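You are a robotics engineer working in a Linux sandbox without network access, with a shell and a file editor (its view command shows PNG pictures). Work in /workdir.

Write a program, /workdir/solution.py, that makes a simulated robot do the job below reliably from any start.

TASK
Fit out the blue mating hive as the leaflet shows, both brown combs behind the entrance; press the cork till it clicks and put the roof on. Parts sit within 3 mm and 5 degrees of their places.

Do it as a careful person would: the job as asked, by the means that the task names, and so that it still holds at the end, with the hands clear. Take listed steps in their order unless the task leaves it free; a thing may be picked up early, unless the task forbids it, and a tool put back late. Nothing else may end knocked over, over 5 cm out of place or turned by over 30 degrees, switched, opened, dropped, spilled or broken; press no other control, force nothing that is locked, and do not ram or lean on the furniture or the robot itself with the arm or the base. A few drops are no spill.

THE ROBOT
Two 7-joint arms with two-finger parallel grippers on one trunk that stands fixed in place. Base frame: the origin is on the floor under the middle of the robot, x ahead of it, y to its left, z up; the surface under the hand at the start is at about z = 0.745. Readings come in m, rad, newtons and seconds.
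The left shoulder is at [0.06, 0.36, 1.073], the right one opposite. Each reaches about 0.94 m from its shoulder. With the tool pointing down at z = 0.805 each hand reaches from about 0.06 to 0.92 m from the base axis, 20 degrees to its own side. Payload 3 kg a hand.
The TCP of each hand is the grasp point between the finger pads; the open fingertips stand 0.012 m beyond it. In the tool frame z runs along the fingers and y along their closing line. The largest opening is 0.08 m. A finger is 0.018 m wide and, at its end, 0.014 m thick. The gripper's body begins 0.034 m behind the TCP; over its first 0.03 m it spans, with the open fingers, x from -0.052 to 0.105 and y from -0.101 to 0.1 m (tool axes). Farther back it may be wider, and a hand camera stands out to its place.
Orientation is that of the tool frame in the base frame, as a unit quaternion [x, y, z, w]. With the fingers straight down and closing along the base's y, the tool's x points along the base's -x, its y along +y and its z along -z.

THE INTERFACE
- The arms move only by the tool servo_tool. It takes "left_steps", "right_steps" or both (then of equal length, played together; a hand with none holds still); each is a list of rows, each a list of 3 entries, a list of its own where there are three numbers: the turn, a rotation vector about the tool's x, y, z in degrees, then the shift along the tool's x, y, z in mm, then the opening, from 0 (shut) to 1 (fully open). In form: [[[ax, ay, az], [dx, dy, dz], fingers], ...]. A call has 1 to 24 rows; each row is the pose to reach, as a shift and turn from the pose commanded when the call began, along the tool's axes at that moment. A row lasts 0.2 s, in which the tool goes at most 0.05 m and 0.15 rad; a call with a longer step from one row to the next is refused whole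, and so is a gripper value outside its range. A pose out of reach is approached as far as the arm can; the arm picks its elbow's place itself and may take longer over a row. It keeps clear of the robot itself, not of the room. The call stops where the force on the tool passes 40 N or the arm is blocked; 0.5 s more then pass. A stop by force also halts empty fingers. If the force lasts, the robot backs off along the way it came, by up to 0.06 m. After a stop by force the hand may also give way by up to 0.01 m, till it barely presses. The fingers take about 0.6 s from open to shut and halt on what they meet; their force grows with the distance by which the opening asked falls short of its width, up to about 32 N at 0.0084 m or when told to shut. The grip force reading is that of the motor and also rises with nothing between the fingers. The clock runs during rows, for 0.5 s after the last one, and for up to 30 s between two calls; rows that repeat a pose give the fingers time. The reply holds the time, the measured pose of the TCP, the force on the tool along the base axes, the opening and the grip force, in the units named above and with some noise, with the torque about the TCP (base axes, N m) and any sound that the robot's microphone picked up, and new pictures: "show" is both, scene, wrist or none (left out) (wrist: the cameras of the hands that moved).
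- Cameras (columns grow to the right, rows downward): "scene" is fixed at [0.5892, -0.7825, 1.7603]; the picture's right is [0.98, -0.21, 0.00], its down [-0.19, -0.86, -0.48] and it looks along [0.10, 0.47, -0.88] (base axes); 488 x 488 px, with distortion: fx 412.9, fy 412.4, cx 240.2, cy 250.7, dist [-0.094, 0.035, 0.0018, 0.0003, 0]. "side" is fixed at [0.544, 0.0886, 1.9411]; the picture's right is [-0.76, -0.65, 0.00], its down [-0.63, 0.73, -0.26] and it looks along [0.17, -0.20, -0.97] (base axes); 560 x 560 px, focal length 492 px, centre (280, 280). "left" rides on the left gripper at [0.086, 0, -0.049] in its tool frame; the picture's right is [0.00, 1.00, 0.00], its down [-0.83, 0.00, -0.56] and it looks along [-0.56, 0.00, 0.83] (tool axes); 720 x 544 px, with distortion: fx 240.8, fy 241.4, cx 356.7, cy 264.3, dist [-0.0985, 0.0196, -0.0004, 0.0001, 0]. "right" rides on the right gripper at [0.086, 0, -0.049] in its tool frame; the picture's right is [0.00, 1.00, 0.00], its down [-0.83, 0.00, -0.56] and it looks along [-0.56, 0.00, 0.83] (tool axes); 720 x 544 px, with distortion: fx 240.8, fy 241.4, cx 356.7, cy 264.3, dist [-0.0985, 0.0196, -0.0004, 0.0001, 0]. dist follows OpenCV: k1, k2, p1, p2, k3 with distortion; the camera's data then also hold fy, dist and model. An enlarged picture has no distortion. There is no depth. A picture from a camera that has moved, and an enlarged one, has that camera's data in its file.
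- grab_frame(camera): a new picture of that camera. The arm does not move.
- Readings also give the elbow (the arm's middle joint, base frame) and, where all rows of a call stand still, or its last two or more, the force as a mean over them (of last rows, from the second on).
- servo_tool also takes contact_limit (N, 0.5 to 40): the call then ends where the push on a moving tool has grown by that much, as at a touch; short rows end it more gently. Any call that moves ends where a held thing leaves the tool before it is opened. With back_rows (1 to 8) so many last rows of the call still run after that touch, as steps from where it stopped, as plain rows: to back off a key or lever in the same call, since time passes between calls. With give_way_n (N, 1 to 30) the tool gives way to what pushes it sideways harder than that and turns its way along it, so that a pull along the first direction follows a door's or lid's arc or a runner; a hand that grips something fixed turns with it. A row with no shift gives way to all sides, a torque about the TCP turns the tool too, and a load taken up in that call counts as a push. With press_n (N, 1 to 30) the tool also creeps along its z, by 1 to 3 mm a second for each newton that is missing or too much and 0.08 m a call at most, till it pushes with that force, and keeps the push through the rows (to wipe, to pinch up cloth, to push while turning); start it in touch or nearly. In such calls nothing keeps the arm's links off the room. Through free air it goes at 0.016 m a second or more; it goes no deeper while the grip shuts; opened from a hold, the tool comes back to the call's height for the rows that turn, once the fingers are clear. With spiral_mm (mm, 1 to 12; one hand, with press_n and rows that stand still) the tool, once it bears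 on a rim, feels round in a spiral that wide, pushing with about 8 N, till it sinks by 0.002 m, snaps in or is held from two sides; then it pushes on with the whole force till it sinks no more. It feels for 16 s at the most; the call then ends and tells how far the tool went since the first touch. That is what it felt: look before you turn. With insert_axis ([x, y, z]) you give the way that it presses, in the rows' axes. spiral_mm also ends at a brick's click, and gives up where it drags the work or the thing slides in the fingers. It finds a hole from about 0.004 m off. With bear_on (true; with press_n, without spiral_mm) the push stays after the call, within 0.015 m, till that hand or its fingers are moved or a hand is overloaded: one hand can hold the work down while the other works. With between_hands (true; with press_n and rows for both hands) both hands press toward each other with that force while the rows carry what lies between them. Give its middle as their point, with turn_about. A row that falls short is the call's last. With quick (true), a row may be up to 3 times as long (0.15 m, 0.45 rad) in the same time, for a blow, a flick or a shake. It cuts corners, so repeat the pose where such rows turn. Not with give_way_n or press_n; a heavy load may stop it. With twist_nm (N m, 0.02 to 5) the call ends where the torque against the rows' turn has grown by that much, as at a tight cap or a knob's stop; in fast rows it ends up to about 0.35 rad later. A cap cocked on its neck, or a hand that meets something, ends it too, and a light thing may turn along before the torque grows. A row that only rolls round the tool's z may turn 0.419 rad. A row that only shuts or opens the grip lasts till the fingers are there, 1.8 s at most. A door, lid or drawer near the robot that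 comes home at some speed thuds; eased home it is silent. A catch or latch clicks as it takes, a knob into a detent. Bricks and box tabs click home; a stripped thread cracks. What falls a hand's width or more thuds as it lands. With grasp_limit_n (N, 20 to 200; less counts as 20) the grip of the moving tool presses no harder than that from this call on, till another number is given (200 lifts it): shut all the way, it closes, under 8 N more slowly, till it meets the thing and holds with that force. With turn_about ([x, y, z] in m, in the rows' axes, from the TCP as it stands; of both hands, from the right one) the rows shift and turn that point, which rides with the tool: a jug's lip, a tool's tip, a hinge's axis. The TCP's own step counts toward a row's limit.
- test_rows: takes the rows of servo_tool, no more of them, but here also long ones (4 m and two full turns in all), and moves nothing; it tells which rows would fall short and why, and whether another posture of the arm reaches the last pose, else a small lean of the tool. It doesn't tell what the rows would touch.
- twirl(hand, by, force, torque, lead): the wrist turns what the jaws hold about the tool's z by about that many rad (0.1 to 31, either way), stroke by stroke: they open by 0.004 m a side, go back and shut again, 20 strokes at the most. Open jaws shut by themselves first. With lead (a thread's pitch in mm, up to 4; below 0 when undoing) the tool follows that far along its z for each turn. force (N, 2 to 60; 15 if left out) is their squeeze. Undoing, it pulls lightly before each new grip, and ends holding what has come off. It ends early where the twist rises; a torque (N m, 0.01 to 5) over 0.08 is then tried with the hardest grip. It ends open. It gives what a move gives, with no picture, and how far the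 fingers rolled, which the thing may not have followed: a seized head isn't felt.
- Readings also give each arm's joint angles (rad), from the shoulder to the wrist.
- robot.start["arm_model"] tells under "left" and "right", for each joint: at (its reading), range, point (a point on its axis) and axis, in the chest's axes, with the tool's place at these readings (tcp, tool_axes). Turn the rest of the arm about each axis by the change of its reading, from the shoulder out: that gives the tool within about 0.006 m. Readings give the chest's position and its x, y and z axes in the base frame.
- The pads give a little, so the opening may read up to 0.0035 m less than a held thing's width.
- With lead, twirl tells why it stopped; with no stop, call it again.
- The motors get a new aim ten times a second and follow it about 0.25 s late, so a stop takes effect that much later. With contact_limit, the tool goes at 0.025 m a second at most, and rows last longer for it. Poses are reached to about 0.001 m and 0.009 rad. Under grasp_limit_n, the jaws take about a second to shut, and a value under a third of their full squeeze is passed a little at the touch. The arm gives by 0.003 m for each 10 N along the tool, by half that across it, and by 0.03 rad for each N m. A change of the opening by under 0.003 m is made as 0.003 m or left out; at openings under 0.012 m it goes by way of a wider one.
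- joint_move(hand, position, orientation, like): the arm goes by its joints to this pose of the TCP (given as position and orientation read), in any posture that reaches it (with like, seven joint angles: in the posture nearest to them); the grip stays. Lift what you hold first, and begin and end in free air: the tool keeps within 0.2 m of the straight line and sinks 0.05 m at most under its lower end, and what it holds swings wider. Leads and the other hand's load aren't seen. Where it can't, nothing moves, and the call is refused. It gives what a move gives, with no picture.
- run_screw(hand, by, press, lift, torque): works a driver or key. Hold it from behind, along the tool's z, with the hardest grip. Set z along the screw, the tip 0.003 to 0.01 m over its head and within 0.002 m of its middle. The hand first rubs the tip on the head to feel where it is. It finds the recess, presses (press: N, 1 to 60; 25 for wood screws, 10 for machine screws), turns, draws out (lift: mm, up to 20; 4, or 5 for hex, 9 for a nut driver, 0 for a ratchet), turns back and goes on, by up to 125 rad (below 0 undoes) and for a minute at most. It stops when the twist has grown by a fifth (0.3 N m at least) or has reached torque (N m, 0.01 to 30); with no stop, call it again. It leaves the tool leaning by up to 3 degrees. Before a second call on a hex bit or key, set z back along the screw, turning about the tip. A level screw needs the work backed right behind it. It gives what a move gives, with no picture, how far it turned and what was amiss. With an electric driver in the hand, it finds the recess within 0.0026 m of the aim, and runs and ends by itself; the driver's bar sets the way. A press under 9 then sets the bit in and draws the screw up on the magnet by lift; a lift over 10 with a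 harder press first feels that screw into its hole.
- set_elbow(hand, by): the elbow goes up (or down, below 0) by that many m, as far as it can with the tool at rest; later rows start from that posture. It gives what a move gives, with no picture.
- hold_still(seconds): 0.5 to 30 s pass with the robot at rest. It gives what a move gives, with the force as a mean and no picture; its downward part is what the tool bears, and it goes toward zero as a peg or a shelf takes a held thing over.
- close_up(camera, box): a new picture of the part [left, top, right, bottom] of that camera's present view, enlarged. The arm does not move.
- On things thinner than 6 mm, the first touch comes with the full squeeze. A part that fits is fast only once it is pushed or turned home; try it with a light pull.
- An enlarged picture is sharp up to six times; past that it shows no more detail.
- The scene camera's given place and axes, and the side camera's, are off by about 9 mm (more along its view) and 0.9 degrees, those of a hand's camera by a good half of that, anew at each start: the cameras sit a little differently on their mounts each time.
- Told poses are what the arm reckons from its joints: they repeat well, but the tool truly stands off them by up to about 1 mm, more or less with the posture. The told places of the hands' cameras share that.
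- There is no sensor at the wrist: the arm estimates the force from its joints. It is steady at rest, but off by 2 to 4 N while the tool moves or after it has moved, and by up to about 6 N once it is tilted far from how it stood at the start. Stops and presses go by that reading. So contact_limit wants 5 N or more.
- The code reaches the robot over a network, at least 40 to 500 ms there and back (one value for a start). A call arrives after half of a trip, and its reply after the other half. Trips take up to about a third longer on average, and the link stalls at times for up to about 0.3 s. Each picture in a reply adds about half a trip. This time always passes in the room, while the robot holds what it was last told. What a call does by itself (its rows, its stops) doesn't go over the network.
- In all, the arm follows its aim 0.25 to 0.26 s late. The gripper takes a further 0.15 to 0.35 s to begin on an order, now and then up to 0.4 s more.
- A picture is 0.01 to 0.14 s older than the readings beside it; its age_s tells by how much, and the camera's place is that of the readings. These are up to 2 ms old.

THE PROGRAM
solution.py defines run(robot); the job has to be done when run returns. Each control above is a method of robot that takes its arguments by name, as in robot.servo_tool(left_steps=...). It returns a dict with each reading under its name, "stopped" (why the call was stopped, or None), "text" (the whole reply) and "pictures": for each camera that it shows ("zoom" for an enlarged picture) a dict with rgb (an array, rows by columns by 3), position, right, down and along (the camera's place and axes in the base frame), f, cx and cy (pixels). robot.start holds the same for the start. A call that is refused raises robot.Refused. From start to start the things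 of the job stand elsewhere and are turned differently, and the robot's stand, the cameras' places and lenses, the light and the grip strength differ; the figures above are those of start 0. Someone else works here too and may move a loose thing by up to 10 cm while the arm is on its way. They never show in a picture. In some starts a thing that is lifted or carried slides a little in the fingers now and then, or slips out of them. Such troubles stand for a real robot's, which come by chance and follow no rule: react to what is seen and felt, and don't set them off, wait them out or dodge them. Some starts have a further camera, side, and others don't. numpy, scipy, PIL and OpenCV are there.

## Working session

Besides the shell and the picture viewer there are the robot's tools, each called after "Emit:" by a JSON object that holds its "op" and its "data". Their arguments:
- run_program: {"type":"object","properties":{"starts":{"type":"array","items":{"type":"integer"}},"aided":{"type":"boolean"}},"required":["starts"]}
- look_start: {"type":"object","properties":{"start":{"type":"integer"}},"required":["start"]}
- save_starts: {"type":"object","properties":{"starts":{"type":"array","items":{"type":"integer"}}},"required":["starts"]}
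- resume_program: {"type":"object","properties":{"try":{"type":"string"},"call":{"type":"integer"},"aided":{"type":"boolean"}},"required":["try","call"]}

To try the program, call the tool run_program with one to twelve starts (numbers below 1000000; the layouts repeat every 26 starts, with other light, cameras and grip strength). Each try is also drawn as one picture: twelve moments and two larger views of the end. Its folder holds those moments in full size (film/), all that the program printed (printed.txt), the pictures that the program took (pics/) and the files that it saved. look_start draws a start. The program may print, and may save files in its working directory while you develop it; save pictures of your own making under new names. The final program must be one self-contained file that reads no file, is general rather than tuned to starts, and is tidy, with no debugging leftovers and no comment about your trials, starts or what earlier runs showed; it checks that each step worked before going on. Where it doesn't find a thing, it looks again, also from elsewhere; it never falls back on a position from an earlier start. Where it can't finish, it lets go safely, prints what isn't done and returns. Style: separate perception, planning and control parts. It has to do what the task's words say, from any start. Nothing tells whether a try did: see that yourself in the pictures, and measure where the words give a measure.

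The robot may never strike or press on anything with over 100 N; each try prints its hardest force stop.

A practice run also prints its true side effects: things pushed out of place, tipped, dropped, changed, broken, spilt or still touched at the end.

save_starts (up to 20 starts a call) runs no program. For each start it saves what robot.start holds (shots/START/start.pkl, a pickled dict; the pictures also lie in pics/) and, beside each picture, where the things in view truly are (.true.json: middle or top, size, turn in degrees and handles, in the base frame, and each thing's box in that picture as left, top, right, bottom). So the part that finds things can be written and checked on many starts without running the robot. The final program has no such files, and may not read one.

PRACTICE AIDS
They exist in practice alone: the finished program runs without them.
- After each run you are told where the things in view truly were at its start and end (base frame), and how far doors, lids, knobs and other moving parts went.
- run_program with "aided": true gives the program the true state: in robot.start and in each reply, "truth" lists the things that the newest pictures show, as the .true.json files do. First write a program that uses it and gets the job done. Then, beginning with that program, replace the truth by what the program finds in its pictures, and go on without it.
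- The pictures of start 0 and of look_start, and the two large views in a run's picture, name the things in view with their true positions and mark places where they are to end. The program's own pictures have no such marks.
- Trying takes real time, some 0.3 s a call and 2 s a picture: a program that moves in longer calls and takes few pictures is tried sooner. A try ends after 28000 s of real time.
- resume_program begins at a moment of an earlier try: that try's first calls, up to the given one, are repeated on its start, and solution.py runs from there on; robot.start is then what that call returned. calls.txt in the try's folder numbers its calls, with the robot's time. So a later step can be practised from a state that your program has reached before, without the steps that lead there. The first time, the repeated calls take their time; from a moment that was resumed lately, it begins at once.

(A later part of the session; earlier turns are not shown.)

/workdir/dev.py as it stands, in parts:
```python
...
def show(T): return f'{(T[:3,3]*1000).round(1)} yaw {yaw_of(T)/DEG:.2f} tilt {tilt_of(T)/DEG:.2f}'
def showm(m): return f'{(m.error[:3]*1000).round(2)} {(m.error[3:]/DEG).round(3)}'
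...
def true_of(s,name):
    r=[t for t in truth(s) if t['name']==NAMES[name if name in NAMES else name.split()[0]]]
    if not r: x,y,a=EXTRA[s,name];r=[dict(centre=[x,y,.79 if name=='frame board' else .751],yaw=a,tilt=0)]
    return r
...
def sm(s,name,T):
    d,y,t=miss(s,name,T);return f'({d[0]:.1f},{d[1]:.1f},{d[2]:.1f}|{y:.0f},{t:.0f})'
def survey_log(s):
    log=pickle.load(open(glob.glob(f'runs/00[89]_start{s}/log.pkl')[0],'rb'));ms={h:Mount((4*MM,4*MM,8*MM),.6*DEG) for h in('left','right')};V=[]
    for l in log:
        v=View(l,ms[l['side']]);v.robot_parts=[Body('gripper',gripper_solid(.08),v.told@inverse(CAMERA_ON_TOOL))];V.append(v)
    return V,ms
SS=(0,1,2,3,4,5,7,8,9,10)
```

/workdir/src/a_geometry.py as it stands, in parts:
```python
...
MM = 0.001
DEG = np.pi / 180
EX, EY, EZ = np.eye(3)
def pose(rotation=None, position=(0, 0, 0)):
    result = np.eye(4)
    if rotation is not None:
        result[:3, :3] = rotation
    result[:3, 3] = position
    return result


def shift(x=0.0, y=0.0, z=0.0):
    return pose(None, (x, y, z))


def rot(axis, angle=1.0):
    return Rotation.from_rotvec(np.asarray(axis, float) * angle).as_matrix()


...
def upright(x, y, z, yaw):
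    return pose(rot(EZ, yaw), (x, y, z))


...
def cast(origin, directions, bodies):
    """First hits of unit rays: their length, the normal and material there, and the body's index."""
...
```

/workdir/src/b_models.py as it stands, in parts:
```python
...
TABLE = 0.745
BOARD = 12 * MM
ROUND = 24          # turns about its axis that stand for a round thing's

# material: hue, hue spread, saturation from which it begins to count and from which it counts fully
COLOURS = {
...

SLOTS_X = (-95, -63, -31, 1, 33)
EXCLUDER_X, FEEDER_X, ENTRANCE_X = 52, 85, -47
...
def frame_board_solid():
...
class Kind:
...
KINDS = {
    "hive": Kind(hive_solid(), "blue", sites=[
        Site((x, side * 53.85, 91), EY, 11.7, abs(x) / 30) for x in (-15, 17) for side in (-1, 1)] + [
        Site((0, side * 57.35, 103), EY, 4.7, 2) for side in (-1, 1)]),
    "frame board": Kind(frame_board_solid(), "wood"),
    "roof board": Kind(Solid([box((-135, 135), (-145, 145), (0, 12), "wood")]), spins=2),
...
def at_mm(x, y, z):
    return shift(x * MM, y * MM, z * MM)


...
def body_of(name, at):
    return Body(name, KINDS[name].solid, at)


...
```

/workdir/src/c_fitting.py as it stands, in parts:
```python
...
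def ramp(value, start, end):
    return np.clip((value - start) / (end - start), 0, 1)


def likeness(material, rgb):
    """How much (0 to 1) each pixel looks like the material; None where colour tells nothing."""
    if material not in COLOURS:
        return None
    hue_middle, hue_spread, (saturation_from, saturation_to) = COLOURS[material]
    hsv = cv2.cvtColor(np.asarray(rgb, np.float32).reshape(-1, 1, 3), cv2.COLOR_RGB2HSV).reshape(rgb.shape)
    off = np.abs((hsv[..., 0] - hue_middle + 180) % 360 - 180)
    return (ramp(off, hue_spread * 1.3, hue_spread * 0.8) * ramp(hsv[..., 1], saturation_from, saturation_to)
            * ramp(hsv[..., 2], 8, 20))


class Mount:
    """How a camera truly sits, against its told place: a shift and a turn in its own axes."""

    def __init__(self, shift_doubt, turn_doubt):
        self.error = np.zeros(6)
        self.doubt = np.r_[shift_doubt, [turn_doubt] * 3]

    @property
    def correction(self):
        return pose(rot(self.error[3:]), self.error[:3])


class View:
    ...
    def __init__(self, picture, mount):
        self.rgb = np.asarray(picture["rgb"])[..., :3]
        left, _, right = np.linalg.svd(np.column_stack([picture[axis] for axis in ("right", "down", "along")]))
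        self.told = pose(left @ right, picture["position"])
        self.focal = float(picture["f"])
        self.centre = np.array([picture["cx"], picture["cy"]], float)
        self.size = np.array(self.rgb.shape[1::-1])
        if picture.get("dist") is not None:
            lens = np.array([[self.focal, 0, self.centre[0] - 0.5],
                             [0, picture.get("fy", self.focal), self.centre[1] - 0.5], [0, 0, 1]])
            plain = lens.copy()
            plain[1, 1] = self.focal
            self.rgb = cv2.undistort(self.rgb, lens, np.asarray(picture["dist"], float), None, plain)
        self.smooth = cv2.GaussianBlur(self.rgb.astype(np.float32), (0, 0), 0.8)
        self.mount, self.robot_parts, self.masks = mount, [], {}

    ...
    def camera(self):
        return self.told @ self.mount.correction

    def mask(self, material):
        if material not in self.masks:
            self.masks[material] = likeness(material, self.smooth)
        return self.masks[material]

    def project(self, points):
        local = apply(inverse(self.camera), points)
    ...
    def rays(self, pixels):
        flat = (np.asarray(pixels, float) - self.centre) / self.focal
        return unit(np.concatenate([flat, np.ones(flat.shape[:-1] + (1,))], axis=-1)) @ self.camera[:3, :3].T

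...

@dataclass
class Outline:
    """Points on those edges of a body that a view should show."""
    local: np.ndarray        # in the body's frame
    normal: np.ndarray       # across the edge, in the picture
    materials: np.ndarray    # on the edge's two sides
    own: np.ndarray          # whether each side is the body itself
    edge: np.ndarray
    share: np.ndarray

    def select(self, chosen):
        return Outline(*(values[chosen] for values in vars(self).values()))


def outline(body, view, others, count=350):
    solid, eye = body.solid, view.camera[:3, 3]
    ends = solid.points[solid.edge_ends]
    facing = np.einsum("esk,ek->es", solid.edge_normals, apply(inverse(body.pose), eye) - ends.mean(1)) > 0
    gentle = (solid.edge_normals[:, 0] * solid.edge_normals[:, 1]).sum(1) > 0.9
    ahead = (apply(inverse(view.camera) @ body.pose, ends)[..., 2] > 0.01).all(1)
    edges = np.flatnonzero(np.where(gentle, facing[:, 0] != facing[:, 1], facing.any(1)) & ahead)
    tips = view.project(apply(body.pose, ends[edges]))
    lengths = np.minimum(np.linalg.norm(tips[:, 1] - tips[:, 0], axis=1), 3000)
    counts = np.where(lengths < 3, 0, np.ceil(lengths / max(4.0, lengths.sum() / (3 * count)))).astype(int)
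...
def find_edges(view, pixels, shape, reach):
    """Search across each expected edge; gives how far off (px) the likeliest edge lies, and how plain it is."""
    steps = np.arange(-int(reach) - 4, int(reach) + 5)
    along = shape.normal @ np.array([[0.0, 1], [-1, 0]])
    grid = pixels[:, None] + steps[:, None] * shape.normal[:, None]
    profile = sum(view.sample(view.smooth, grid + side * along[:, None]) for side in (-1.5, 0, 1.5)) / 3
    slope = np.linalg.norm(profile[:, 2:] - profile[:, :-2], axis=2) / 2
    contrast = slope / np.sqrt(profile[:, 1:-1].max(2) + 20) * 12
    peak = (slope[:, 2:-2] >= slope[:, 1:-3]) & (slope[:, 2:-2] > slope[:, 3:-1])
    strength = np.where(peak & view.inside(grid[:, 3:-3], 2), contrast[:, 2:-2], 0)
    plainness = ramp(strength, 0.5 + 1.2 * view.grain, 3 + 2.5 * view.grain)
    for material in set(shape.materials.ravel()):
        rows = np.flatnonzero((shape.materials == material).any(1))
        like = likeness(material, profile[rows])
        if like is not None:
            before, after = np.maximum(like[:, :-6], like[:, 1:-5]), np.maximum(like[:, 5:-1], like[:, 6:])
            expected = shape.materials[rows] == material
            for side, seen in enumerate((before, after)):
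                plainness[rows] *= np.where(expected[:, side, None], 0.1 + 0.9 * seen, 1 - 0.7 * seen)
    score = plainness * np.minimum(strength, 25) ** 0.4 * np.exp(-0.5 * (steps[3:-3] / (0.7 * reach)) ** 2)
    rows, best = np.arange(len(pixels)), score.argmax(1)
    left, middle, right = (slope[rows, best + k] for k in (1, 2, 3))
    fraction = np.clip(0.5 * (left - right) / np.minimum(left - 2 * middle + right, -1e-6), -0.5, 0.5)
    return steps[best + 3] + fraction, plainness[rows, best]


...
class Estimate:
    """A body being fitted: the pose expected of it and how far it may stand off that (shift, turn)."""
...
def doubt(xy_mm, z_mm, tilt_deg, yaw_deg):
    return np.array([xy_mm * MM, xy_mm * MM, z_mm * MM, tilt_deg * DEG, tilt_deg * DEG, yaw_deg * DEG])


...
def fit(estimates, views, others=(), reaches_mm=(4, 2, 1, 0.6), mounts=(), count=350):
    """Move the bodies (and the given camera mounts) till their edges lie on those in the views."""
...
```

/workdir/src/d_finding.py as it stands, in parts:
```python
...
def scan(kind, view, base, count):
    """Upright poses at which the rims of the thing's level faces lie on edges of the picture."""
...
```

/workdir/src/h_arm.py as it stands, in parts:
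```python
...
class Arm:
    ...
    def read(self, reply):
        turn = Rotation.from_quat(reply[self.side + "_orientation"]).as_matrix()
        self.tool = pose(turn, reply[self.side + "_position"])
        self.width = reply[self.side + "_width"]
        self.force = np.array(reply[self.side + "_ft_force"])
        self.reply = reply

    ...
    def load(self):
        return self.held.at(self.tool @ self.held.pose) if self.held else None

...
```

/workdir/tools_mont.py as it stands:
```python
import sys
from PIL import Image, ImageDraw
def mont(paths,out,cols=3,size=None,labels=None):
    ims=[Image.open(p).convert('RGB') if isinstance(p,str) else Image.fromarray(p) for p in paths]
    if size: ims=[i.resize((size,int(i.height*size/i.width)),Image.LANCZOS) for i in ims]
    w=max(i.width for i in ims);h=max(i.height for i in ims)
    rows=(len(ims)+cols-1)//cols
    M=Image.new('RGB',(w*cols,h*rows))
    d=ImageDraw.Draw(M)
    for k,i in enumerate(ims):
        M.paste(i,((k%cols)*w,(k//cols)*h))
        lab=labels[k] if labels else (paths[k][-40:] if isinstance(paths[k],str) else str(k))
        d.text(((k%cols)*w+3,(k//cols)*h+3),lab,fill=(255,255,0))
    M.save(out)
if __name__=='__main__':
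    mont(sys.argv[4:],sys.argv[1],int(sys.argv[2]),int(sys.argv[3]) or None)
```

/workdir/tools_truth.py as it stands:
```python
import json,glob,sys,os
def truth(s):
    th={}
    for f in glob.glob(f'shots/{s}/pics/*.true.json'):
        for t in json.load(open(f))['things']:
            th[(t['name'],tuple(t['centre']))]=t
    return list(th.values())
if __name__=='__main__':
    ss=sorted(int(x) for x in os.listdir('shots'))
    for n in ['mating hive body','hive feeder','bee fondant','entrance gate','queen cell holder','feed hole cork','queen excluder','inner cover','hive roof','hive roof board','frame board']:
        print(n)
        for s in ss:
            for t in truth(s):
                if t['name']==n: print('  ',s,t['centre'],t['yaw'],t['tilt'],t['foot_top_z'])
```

View /workdir/v/m.png

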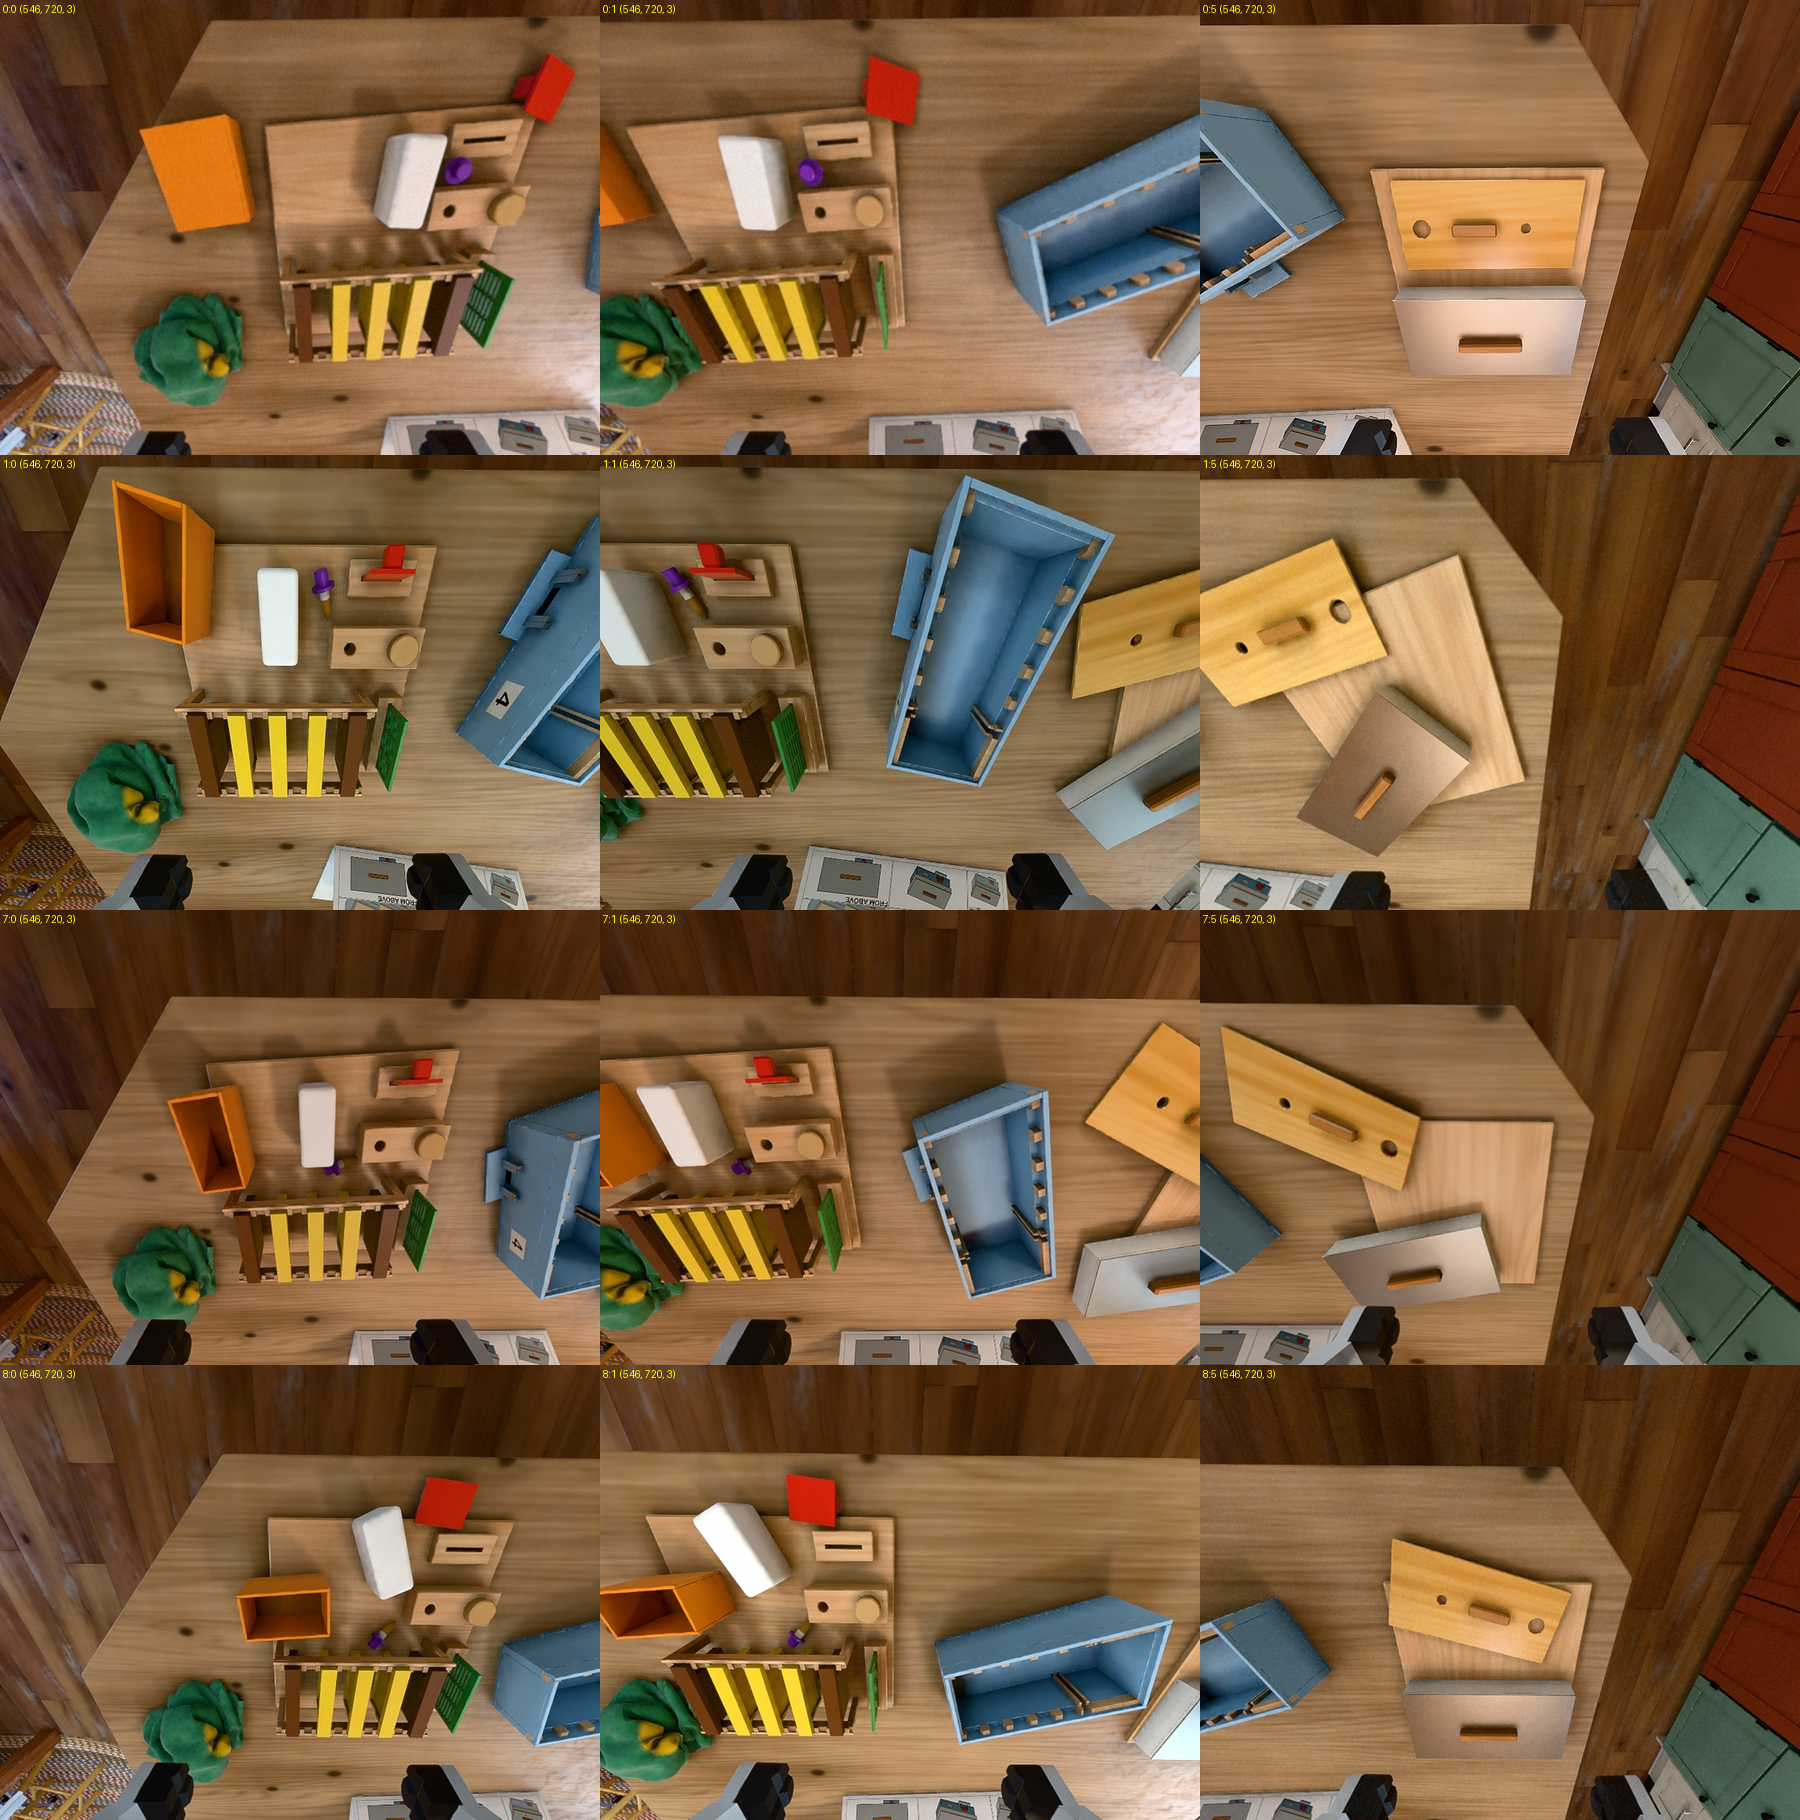

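```bash
cd /workdir && python3 tools_truth.py | head -45; cat > t3.py <<'E'
from dev import *
def half_turn(body): 
    return body.pose@pose(rot(EZ,np.pi))
for s in SS:
    V,ms=survey_log(s);res=[]
    for side,idx in(('right',(2,3,4)),('left',(7,8,9))):
        t=time.time();vs=[V[i] for i in idx];m=ms[side]
        g=scan(KINDS['hive'],vs[1],TABLE,3)
        out=[]
        for T in [g[0][1],g[0][1]@pose(rot(EZ,np.pi))]:
            m.error=np.zeros(6)
            e=Estimate(body_of('hive',T),doubt(15,.05,.02,5))
            fit([e],vs,(),(12,8,5,3,2,1.2,.7,.6),[m],200)
            out.append((e.support,e,m.error.copy()))
        out.sort(key=lambda o:-o[0]);_,e,m.error=out[0]
        print(s,side,f'{e.support:.2f}/{out[1][0]:.2f}',sm(s,'hive',e.body.pose),show(e.body.pose),showm(m),f'{time.time()-t:.1f}s')
E
python3 t3.py
```

```text
mating hive body
   0 [0.718, -0.041, 0.795] 115.0 0 [0.745, 0.845]
   1 [0.699, -0.235, 0.795] -14.0 0 [0.745, 0.845]
   2 [0.726, -0.172, 0.795] -107.0 0 [0.745, 0.845]
   3 [0.732, -0.141, 0.795] -47.0 0 [0.745, 0.845]
   4 [0.693, -0.219, 0.795] 58.0 0 [0.745, 0.845]
   5 [0.772, -0.145, 0.795] 72.0 0 [0.745, 0.845]
   6 [0.753, -0.089, 0.795] -15.0 0 [0.745, 0.845]
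   7 [0.801, -0.195, 0.795] 21.0 0 [0.745, 0.845]
   8 [0.832, -0.11, 0.795] 107.0 0 [0.745, 0.845]
   9 [0.748, -0.127, 0.795] -5.0 0 [0.745, 0.845]
   10 [0.727, -0.098, 0.795] -98.0 0 [0.745, 0.845]
   11 [0.717, -0.076, 0.795] -150.0 0 [0.745, 0.845]
   12 [0.698, -0.155, 0.795] -91.0 0 [0.745, 0.845]
hive feeder
   0 [0.663, -0.651, 0.77] 127.0 90 [0.745, 0.795]
   1 [0.625, -0.663, 0.799] 76.0 0 [0.757, 0.841]
   2 [0.652, -0.63, 0.799] -91.0 0 [0.757, 0.841]
   3 [0.661, -0.598, 0.799] -91.0 0 [0.757, 0.841]
   4 [0.658, -0.645, 0.799] -90.0 0 [0.757, 0.841]
   5 [0.659, -0.607, 0.799] -85.0 0 [0.757, 0.841]
   6 [0.672, -0.552, 0.799] -80.0 0 [0.757, 0.841]
   7 [0.717, -0.637, 0.799] 98.0 0 [0.757, 0.841]
   8 [0.73, -0.563, 0.799] 5.0 0 [0.757, 0.841]
   9 [0.672, -0.575, 0.799] 138.0 0 [0.757, 0.841]
   10 [0.705, -0.579, 0.799] 143.0 0 [0.757, 0.841]
   11 [0.767, -0.54, 0.799] -1.0 0 [0.757, 0.841]
   12 [0.701, -0.548, 0.799] -88.0 0 [0.757, 0.841]
bee fondant
   0 [0.668, -0.441, 0.79] -93.0 0 [0.757, 0.823]
   1 [0.658, -0.565, 0.79] -90.0 0 [0.757, 0.823]
   2 [0.654, -0.55, 0.79] -91.0 0 [0.757, 0.823]
   3 [0.645, -0.493, 0.79] -105.0 0 [0.757, 0.823]
   4 [0.642, -0.57, 0.79] -59.0 0 [0.757, 0.823]
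   5 [0.652, -0.527, 0.79] -85.0 0 [0.757, 0.823]
   6 [0.708, -0.465, 0.79] -90.0 0 [0.757, 0.823]
   7 [0.704, -0.529, 0.79] -87.0 0 [0.757, 0.823]
   8 [0.676, -0.46, 0.79] 114.0 0 [0.757, 0.823]
   9 [0.664, -0.457, 0.79] -87.0 0 [0.757, 0.823]
   10 [0.703, -0.474, 0.79] 80.0 0 [0.757, 0.823]
   11 [0.722, -0.46, 0.79] -84.0 0 [0.757, 0.823]
   12 [0.698, -0.468, 0.79] -88.0 0 [0.757, 0.823]
entrance gate
   0 [0.594, -0.309, 0.751] -9.0 66 [0.729, 0.772]
   1 [0.613, -0.462, 0.782] -90.0 4 [0.756, 0.809]
0 right 0.80/0.48 (-1.1,-0.7,0.0|1,0) [705.5 -47.2 745. ] yaw 115.74 tilt 0.00 [-2.8  -0.98  8.84] [ 0.357 -0.068  0.091] 0.6s
0 left 0.87/0.52 (0.6,-0.8,0.0|1,0) [707.2 -47.2 745. ] yaw 115.60 tilt 0.00 [-2.63 -0.07  2.78] [0.012 0.273 0.305] 0.7s
1 right 0.48/0.30 (-5.2,-5.5,-0.0|-0,0) [ 697.  -228.3  745. ] yaw -14.42 tilt 0.00 [-4.83  3.72  0.84] [-0.049  0.293  0.385] 0.7s
1 left 0.83/0.50 (-0.6,-1.5,-0.0|-0,0) [ 701.5 -224.3  745. ] yaw -14.14 tilt 0.01 [-0.12  1.65  4.49] [0.346 0.019 0.442] 0.6s
2 right 0.86/0.58 (-0.5,0.9,0.0|1,0) [ 737.6 -174.7  745. ] yaw -106.48 tilt 0.00 [-4.34 -1.83 -3.56] [-0.105 -0.38  -0.113] 0.6s
2 left 0.87/0.59 (-1.4,-0.8,-0.0|0,0) [ 736.7 -176.4  745. ] yaw -106.72 tilt 0.01 [ 1.23  5.88 -0.39] [-0.035 -0.083 -0.105] 0.6s
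3 right 0.86/0.57 (-0.4,1.6,-0.0|-1,0) [ 740.9 -130.9  745. ] yaw -47.63 tilt 0.00 [-0.23  2.62  0.69] [-0.069 -0.159 -0.089] 0.6s
3 left 0.80/0.42 (-1.1,0.8,-0.0|-0,0) [ 740.2 -131.6  745. ] yaw -47.39 tilt 0.00 [  1.47   1.78 -11.29] [-0.676  0.202 -0.104] 0.7s
4 right 0.81/0.50 (0.4,0.3,-0.0|-0,0) [ 682.7 -212.   745. ] yaw 57.77 tilt 0.00 [ 3.75 -0.66 -2.6 ] [-0.285 -0.146 -0.185] 0.8s
4 left 0.90/0.57 (0.1,1.5,-0.0|-0,0) [ 682.4 -210.8  745. ] yaw 57.96 tilt 0.00 [ 1.91  1.72 -6.28] [ 0.062  0.158 -0.129] 0.7s
5 right 0.86/0.52 (0.7,-0.9,-0.0|0,0) [ 760.7 -142.1  745. ] yaw 72.38 tilt 0.00 [-4.91  1.36 -7.49] [-0.145 -0.42  -0.088] 0.7s
5 left 0.93/0.55 (0.7,-0.2,-0.0|0,0) [ 760.6 -141.4  745. ] yaw 72.25 tilt 0.00 [-4.2   3.99 -6.49] [-0.217 -0.259  0.626] 0.7s
7 right 0.79/0.49 (-0.7,0.3,-0.0|-0,0) [ 795.9 -182.9  745. ] yaw 20.72 tilt 0.00 [-1.77  4.23  4.86] [-0.146  0.185  0.179] 0.7s
7 left 0.79/0.48 (1.1,0.1,-0.0|-0,0) [ 797.5 -183.1  745. ] yaw 21.00 tilt 0.00 [ 1.1   3.22 -9.74] [-0.714  0.125 -0.198] 0.7s
8 right 0.88/0.52 (-0.2,0.2,-0.0|-0,0) [ 819.7 -113.4  745. ] yaw 106.54 tilt 0.00 [0.41 6.34 0.51] [-0.011 -0.136 -0.085] 0.7s
8 left 0.88/0.57 (-0.7,-0.8,-0.0|-0,0) [ 819.2 -114.5  745. ] yaw 106.98 tilt 0.01 [ 1.08 -0.75 -6.72] [-0.171  0.001 -0.361] 0.6s
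9 right 0.84/0.55 (-0.3,-0.9,0.0|0,0) [ 748.8 -115.3  745. ] yaw -4.87 tilt 0.00 [ 2.11 -6.2  -7.89] [-0.069  0.425  0.175] 0.7s
9 left 0.77/0.46 (-0.4,-1.4,0.0|0,0) [ 748.6 -115.8  745. ] yaw -4.59 tilt 0.00 [-0.1  -3.5  -1.61] [ 0.     0.079 -0.07 ] 0.7s
10 right 0.87/0.56 (0.8,-2.6,-0.0|0,0) [ 740.3 -102.3  745. ] yaw -97.59 tilt 0.01 [-0.16 -2.77 -4.67] [-0.051  0.097  0.15 ] 0.7s
10 left 0.86/0.58 (1.8,-0.1,-0.0|0,0) [741.3 -99.8 745. ] yaw -97.55 tilt 0.01 [ 0.18  4.75 -3.05] [0.101 0.709 0.466] 0.6s
```

```bash
cd /workdir && cat > t3.py <<'E'
from dev import *
V,ms=survey_log(1);vs=[V[i] for i in (2,3,4)];m=ms['right']
for v in vs: print([(round(sc,2),sm(1,'hive',T)) for sc,T in scan(KINDS['hive'],v,TABLE,3)])
g=scan(KINDS['hive'],vs[1],TABLE,3)
for z in(-8,0,8):
  for T in [g[0][1],g[0][1]@pose(rot(EZ,np.pi))]:
    m.error=np.zeros(6);m.error[2]=z*MM
    e=Estimate(body_of('hive',T),doubt(15,.05,.02,5))
    for rep in range(3):
        fit([e],vs,(),(12,8,5,3,2,1.2,.7,.6),[m],200)
        print(z,f'{e.support:.2f}',sm(1,'hive',e.body.pose),showm(m))
E
python3 t3.py
```

```text
[(np.float32(0.43), '(-5.0,7.3,0.0|1,0)'), (np.float32(0.4), '(-3.3,31.9,0.0|-179,0)'), (np.float32(0.27), '(-69.6,23.4,0.0|-2,0)')]
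[(np.float32(0.45), '(-11.0,-6.0,0.0|1,0)'), (np.float32(0.42), '(-4.7,22.5,-0.0|178,0)'), (np.float32(0.28), '(59.3,6.5,-0.0|178,0)')]
[(np.float32(0.44), '(-2.9,-10.2,0.0|1,0)'), (np.float32(0.4), '(2.9,14.4,0.0|-179,0)'), (np.float32(0.27), '(33.7,-18.3,0.0|3,0)')]
-8 0.41 (-6.6,-4.4,-0.0|-0,0) [-3.82  2.   -0.19] [-0.283  0.373  0.417]
-8 0.83 (-0.6,-1.3,-0.0|-0,0) [-1.83  7.85  3.84] [-0.105  0.398  0.326]
-8 0.83 (-0.6,-1.3,-0.0|-0,0) [-1.83  7.85  3.84] [-0.105  0.398  0.326]
-8 0.29 (-0.4,20.7,-0.0|180,0) [-2.95  0.87  0.34] [-0.502  0.392  0.401]
-8 0.56 (5.7,23.2,-0.0|180,0) [-1.68  7.83  3.93] [-0.097  0.372  0.295]
-8 0.56 (5.7,23.2,-0.0|180,0) [-1.67  7.83  3.93] [-0.097  0.372  0.295]
0 0.48 (-5.2,-5.5,-0.0|-0,0) [-4.83  3.72  0.84] [-0.049  0.293  0.385]
0 0.83 (-0.6,-1.3,-0.0|-0,0) [-1.83  7.85  3.84] [-0.105  0.398  0.326]
0 0.83 (-0.6,-1.3,-0.0|-0,0) [-1.83  7.85  3.84] [-0.105  0.398  0.326]
0 0.30 (-1.5,18.2,-0.0|180,0) [-2.31  2.59  0.22] [-0.033  0.324  0.306]
0 0.40 (3.3,21.1,-0.0|180,0) [-3.41  5.58  2.3 ] [-0.105  0.372  0.381]
0 0.56 (5.7,23.2,-0.0|180,0) [-1.68  7.83  3.93] [-0.097  0.372  0.296]
8 0.31 (-8.6,-4.6,-0.0|-0,0) [-0.95  2.44  5.39] [0.134 0.055 0.075]
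8 0.83 (-0.6,-1.3,-0.0|-0,0) [-1.83  7.85  3.84] [-0.105  0.398  0.326]
8 0.83 (-0.6,-1.3,-0.0|-0,0) [-1.83  7.85  3.84] [-0.105  0.398  0.326]
8 0.25 (-3.7,18.3,0.0|180,0) [-0.83  0.38  5.91] [ 0.182 -0.006  0.015]
8 0.24 (-2.7,19.7,-0.0|180,0) [-0.54  2.15  5.34] [ 0.119 -0.062 -0.027]
8 0.40 (3.3,21.1,-0.0|180,0) [-3.38  5.61  2.31] [-0.105  0.369  0.377]
```

```bash
cd /workdir && cat >> dev.py <<'E'
def calibrated(s,cache={}):
    V,ms=survey_log(s);f=f'v/cal{s}.pkl'
    if not os.path.exists(f):
        t=true_of(s,'hive')[0];res={}
        for side,idx in(('right',(2,3,4)),('left',(7,8,9))):
            e=Estimate(body_of('hive',upright(*t['centre'][:2],TABLE,t['yaw']*DEG)@at_mm(0,12.5,0)),doubt(15,.05,.02,5))
            for _ in range(3): fit([e],[V[i] for i in idx],(),(12,8,5,3,2,1.2,.7,.6),[ms[side]],200)
            res[side]=ms[side].error
        pickle.dump((res,e.body.pose),open(f,'wb'))
    res,T=pickle.load(open(f,'rb'))
    for k in ms: ms[k].error=res[k]
    return V,ms,body_of('hive',T)
def upright_truth(s,name):
    return [upright(*t['centre'],t['yaw']*DEG)@shift(*-KINDS[name].solid.centre) for t in true_of(s,name) if t['tilt']<5]
E
cat > t4.py <<'E'
from dev import *
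import collections
for s in SS:
    V,ms,hive=calibrated(s);B=[hive]
    for n in KINDS:
        if n in('hive','roof board','brown comb 2','yellow frame 2','yellow frame 3'):continue
        B+=[body_of(n,T) for T in upright_truth(s,n)]
    acc=collections.defaultdict(list)
    for v in [V[i] for i in(0,1,3,5,8)]:
        px=np.stack(np.meshgrid(np.arange(2,v.size[0],3),np.arange(2,v.size[1],3)),-1)
        L,N,M,O=cast(v.camera[:3,3],v.rays(px.reshape(-1,2)),B+v.robot_parts);M=M.reshape(px.shape[:2]);N=N.reshape(*px.shape[:2],3)
        hsv=cv2.cvtColor(v.smooth,cv2.COLOR_RGB2HSV)[px[...,1],px[...,0]];med=np.median(hsv[...,2])
        hsv[...,0]=(hsv[...,0]+40)%360-40
        for m in set(M.ravel()):
            for tag,sel in(('t',N[...,2]>.9),('s',N[...,2]<=.9)):
                k=ndimage.binary_erosion((M==m)&sel)
                acc[m,tag].append(np.c_[hsv[k],hsv[k][:,2]/med])
    pickle.dump({k:np.vstack(a) for k,a in acc.items()},open(f'v/col{s}.pkl','wb'))
C={s:pickle.load(open(f'v/col{s}.pkl','rb')) for s in SS}
for m in('white','brown','wood','yellow','orange','amber','green','red','purple','blue','handle','cork'):
  for tag in 'ts':
    a=np.array([np.percentile(C[s][m,tag],[10,50,90],axis=0) for s in SS if len(C[s].get((m,tag),()))>8])
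    if len(a): print(f'{m:7}{tag} n={len(a)}',*[f'{n} {a[:,0,k].min():.{p}f} [{a[:,1,k].min():.{p}f} {a[:,1,k].max():.{p}f}] {a[:,2,k].max():.{p}f} |' for k,(n,p) in enumerate((('H',0),('S',2),('V',0),('rel',2)))])
E
python3 t4.py
```

```text
white  t n=10 H 13 [19 214] 239 | S 0.00 [0.02 0.15] 0.17 | V 190 [196 237] 255 | rel 1.68 [1.74 2.00] 2.09 |
white  s n=10 H 18 [26 49] 172 | S 0.03 [0.05 0.37] 0.57 | V 73 [104 185] 208 | rel 0.59 [0.84 1.60] 1.83 |
brown  t n=10 H 13 [23 30] 31 | S 0.25 [0.74 0.88] 0.93 | V 83 [87 111] 131 | rel 0.70 [0.76 0.92] 1.11 |
brown  s n=10 H 24 [29 33] 39 | S 0.78 [0.94 0.98] 1.00 | V 29 [41 60] 83 | rel 0.24 [0.35 0.51] 0.70 |
wood   t n=10 H 27 [28 34] 37 | S 0.39 [0.48 0.73] 0.91 | V 74 [112 160] 198 | rel 0.66 [0.98 1.16] 1.58 |
wood   s n=10 H 29 [31 37] 47 | S 0.31 [0.43 0.81] 0.94 | V 31 [78 138] 201 | rel 0.30 [0.73 1.17] 1.72 |
yellow t n=10 H 42 [43 51] 51 | S 0.62 [0.75 0.85] 0.88 | V 201 [207 237] 255 | rel 1.68 [1.72 2.04] 2.16 |
yellow s n=10 H 35 [39 44] 50 | S 0.87 [0.96 0.99] 1.00 | V 55 [76 113] 186 | rel 0.45 [0.62 0.92] 1.51 |
orange t n=9 H 8 [15 30] 32 | S 0.74 [0.98 1.00] 1.00 | V 47 [62 94] 198 | rel 0.45 [0.60 0.82] 1.73 |
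orange s n=9 H 14 [25 30] 32 | S 0.90 [0.98 0.99] 1.00 | V 62 [95 146] 215 | rel 0.55 [0.86 1.16] 1.81 |
amber  t n=7 H 31 [32 37] 39 | S 0.42 [0.60 0.71] 0.80 | V 162 [175 236] 247 | rel 1.40 [1.64 2.22] 2.39 |
amber  s n=3 H 34 [34 40] 41 | S 0.70 [0.76 0.85] 0.87 | V 74 [77 149] 177 | rel 0.55 [0.57 1.04] 1.26 |
green  t n=1 H 115 [117 117] 122 | S 0.54 [0.56 0.56] 0.59 | V 116 [117 117] 121 | rel 0.95 [0.96 0.96] 1.05 |
green  s n=10 H 81 [101 127] 136 | S 0.31 [0.58 0.84] 0.89 | V 45 [59 114] 157 | rel 0.41 [0.54 1.01] 1.33 |
red    t n=4 H 6 [7 8] 22 | S 0.75 [0.92 0.96] 0.98 | V 107 [162 184] 196 | rel 0.98 [1.41 1.58] 1.78 |
red    s n=4 H 5 [8 12] 23 | S 0.83 [0.96 0.99] 1.00 | V 74 [85 140] 169 | rel 0.60 [0.79 1.23] 1.49 |
purple t n=6 H 273 [275 287] 288 | S 0.41 [0.45 0.78] 0.90 | V 91 [119 157] 186 | rel 0.78 [1.07 1.45] 1.63 |
purple s n=1 H 281 [286 286] 292 | S 0.85 [0.92 0.92] 0.97 | V 60 [73 73] 85 | rel 0.48 [0.58 0.58] 0.71 |
blue   t n=10 H 181 [200 208] 211 | S 0.15 [0.26 0.47] 0.77 | V 38 [83 148] 212 | rel 0.34 [0.74 1.17] 1.73 |
blue   s n=10 H 171 [199 205] 208 | S 0.14 [0.40 0.56] 0.88 | V 50 [84 135] 212 | rel 0.45 [0.73 1.05] 1.57 |
handle t n=8 H 26 [26 32] 33 | S 0.62 [0.65 0.79] 0.81 | V 142 [145 208] 223 | rel 1.25 [1.37 1.90] 1.92 |
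handle s n=8 H 28 [29 34] 35 | S 0.75 [0.86 0.96] 0.98 | V 40 [53 120] 170 | rel 0.42 [0.53 1.07] 1.36 |
cork   t n=10 H 30 [31 37] 38 | S 0.45 [0.47 0.60] 0.64 | V 155 [162 213] 214 | rel 1.37 [1.40 1.63] 1.78 |
cork   s n=10 H 31 [33 38] 40 | S 0.48 [0.60 0.85] 0.93 | V 72 [86 142] 193 | rel 0.59 [0.76 1.25] 1.78 |
```

```bash
cd /workdir && python3 - <<'E'
import re
p='src/b_models.py';s=open(p).read()
a=s.index('# material: hue');b=s.index('SLOTS_X =')
s=s[:a]+'''
@dataclass
class Colour:
    """A hue, and the saturations and brightnesses from which a pixel begins to count and counts fully."""
    hue: float
    spread: float
    saturation: tuple
    brightness: tuple = (8, 20)
    stands_out: bool = True     # from the wood around it


COLOURS = {
    "blue": Colour(205, 28, (0.10, 0.22)),
    "red": Colour(6, 11, (0.55, 0.72)),
    "purple": Colour(280, 28, (0.30, 0.45)),
    "green": Colour(118, 38, (0.30, 0.45)),
    "yellow": Colour(47, 9, (0.58, 0.70)),
    "orange": Colour(26, 11, (0.84, 0.94), (35, 55)),
    "white": Colour(0, 400, (0.48, 0.30), (50, 90)),
    "brown": Colour(25, 16, (0.15, 0.35), (175, 140), False),
}

'''+s[b:]
s=s.replace('''ROUND = 24          # turns about its axis that stand for a round thing's

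''','''ROUND = 24          # turns about its axis that stand for a round thing's

''')
s=s.replace('Kind(frame_board_solid(), "wood")','Kind(frame_board_solid())')
open(p,'w').write(s)
p='src/c_fitting.py';s=open(p).read()
a=s.index('def likeness');b=s.index('class Mount')
s=s[:a]+'''def likeness(material, rgb):
    """How much (0 to 1) each pixel looks like the material."""
    colour = COLOURS[material]
    hsv = cv2.cvtColor(np.asarray(rgb, np.float32).reshape(-1, 1, 3), cv2.COLOR_RGB2HSV).reshape(rgb.shape)
    off = np.abs((hsv[..., 0] - colour.hue + 180) % 360 - 180)
    return (ramp(off, colour.spread * 1.3, colour.spread * 0.8) * ramp(hsv[..., 1], *colour.saturation)
            * ramp(hsv[..., 2], *colour.brightness))


'''+s[b:]
a=s.index('    for material in set(shape.materials.ravel()):');b=s.index('    score = plainness *')
s=s[:a]+'''    for material in COLOURS.keys() & set(shape.materials.ravel()):
        rows = np.flatnonzero((shape.materials == material).any(1))
        like, expected = likeness(material, profile[rows]), shape.materials[rows] == material
        before, after = np.maximum(like[:, :-6], like[:, 1:-5]), np.maximum(like[:, 5:-1], like[:, 6:])
        for side, seen in enumerate((before, after)):
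            plainness[rows] *= np.where(expected[:, side, None], 0.1 + 0.9 * seen,
                                        1 - 0.7 * seen * COLOURS[material].stands_out)
'''+s[b:]
s=s.replace('''    def mask(self, material):
        if material not in self.masks:
            self.masks[material] = likeness(material, self.smooth)
        return self.masks[material]

''','').replace('self.mount, self.robot_parts, self.masks = mount, [], {}','self.mount, self.robot_parts = mount, []')
open(p,'w').write(s)
E
cat > t5.py <<'E'
from dev import *
ims=[];lab=[]
C={'blue':(0,0,255),'red':(255,0,0),'purple':(255,0,255),'green':(0,255,0),'yellow':(255,255,0),'orange':(255,128,0),'white':(255,255,255)}
for s in SS+(0,7):
    V,ms=survey_log(s);v=V[0 if len(ims)<10 else 1]
    im=v.rgb.mean(2,keepdims=True).repeat(3,2)*.4
    for k,c in C.items(): im[likeness(k,v.smooth)>.5]=c
    ims.append(im.astype(np.uint8));lab.append(str(s))
mont(ims,'v/m.png',4,440,lab)
E
python3 t5.py
```

```text
(no output)
```

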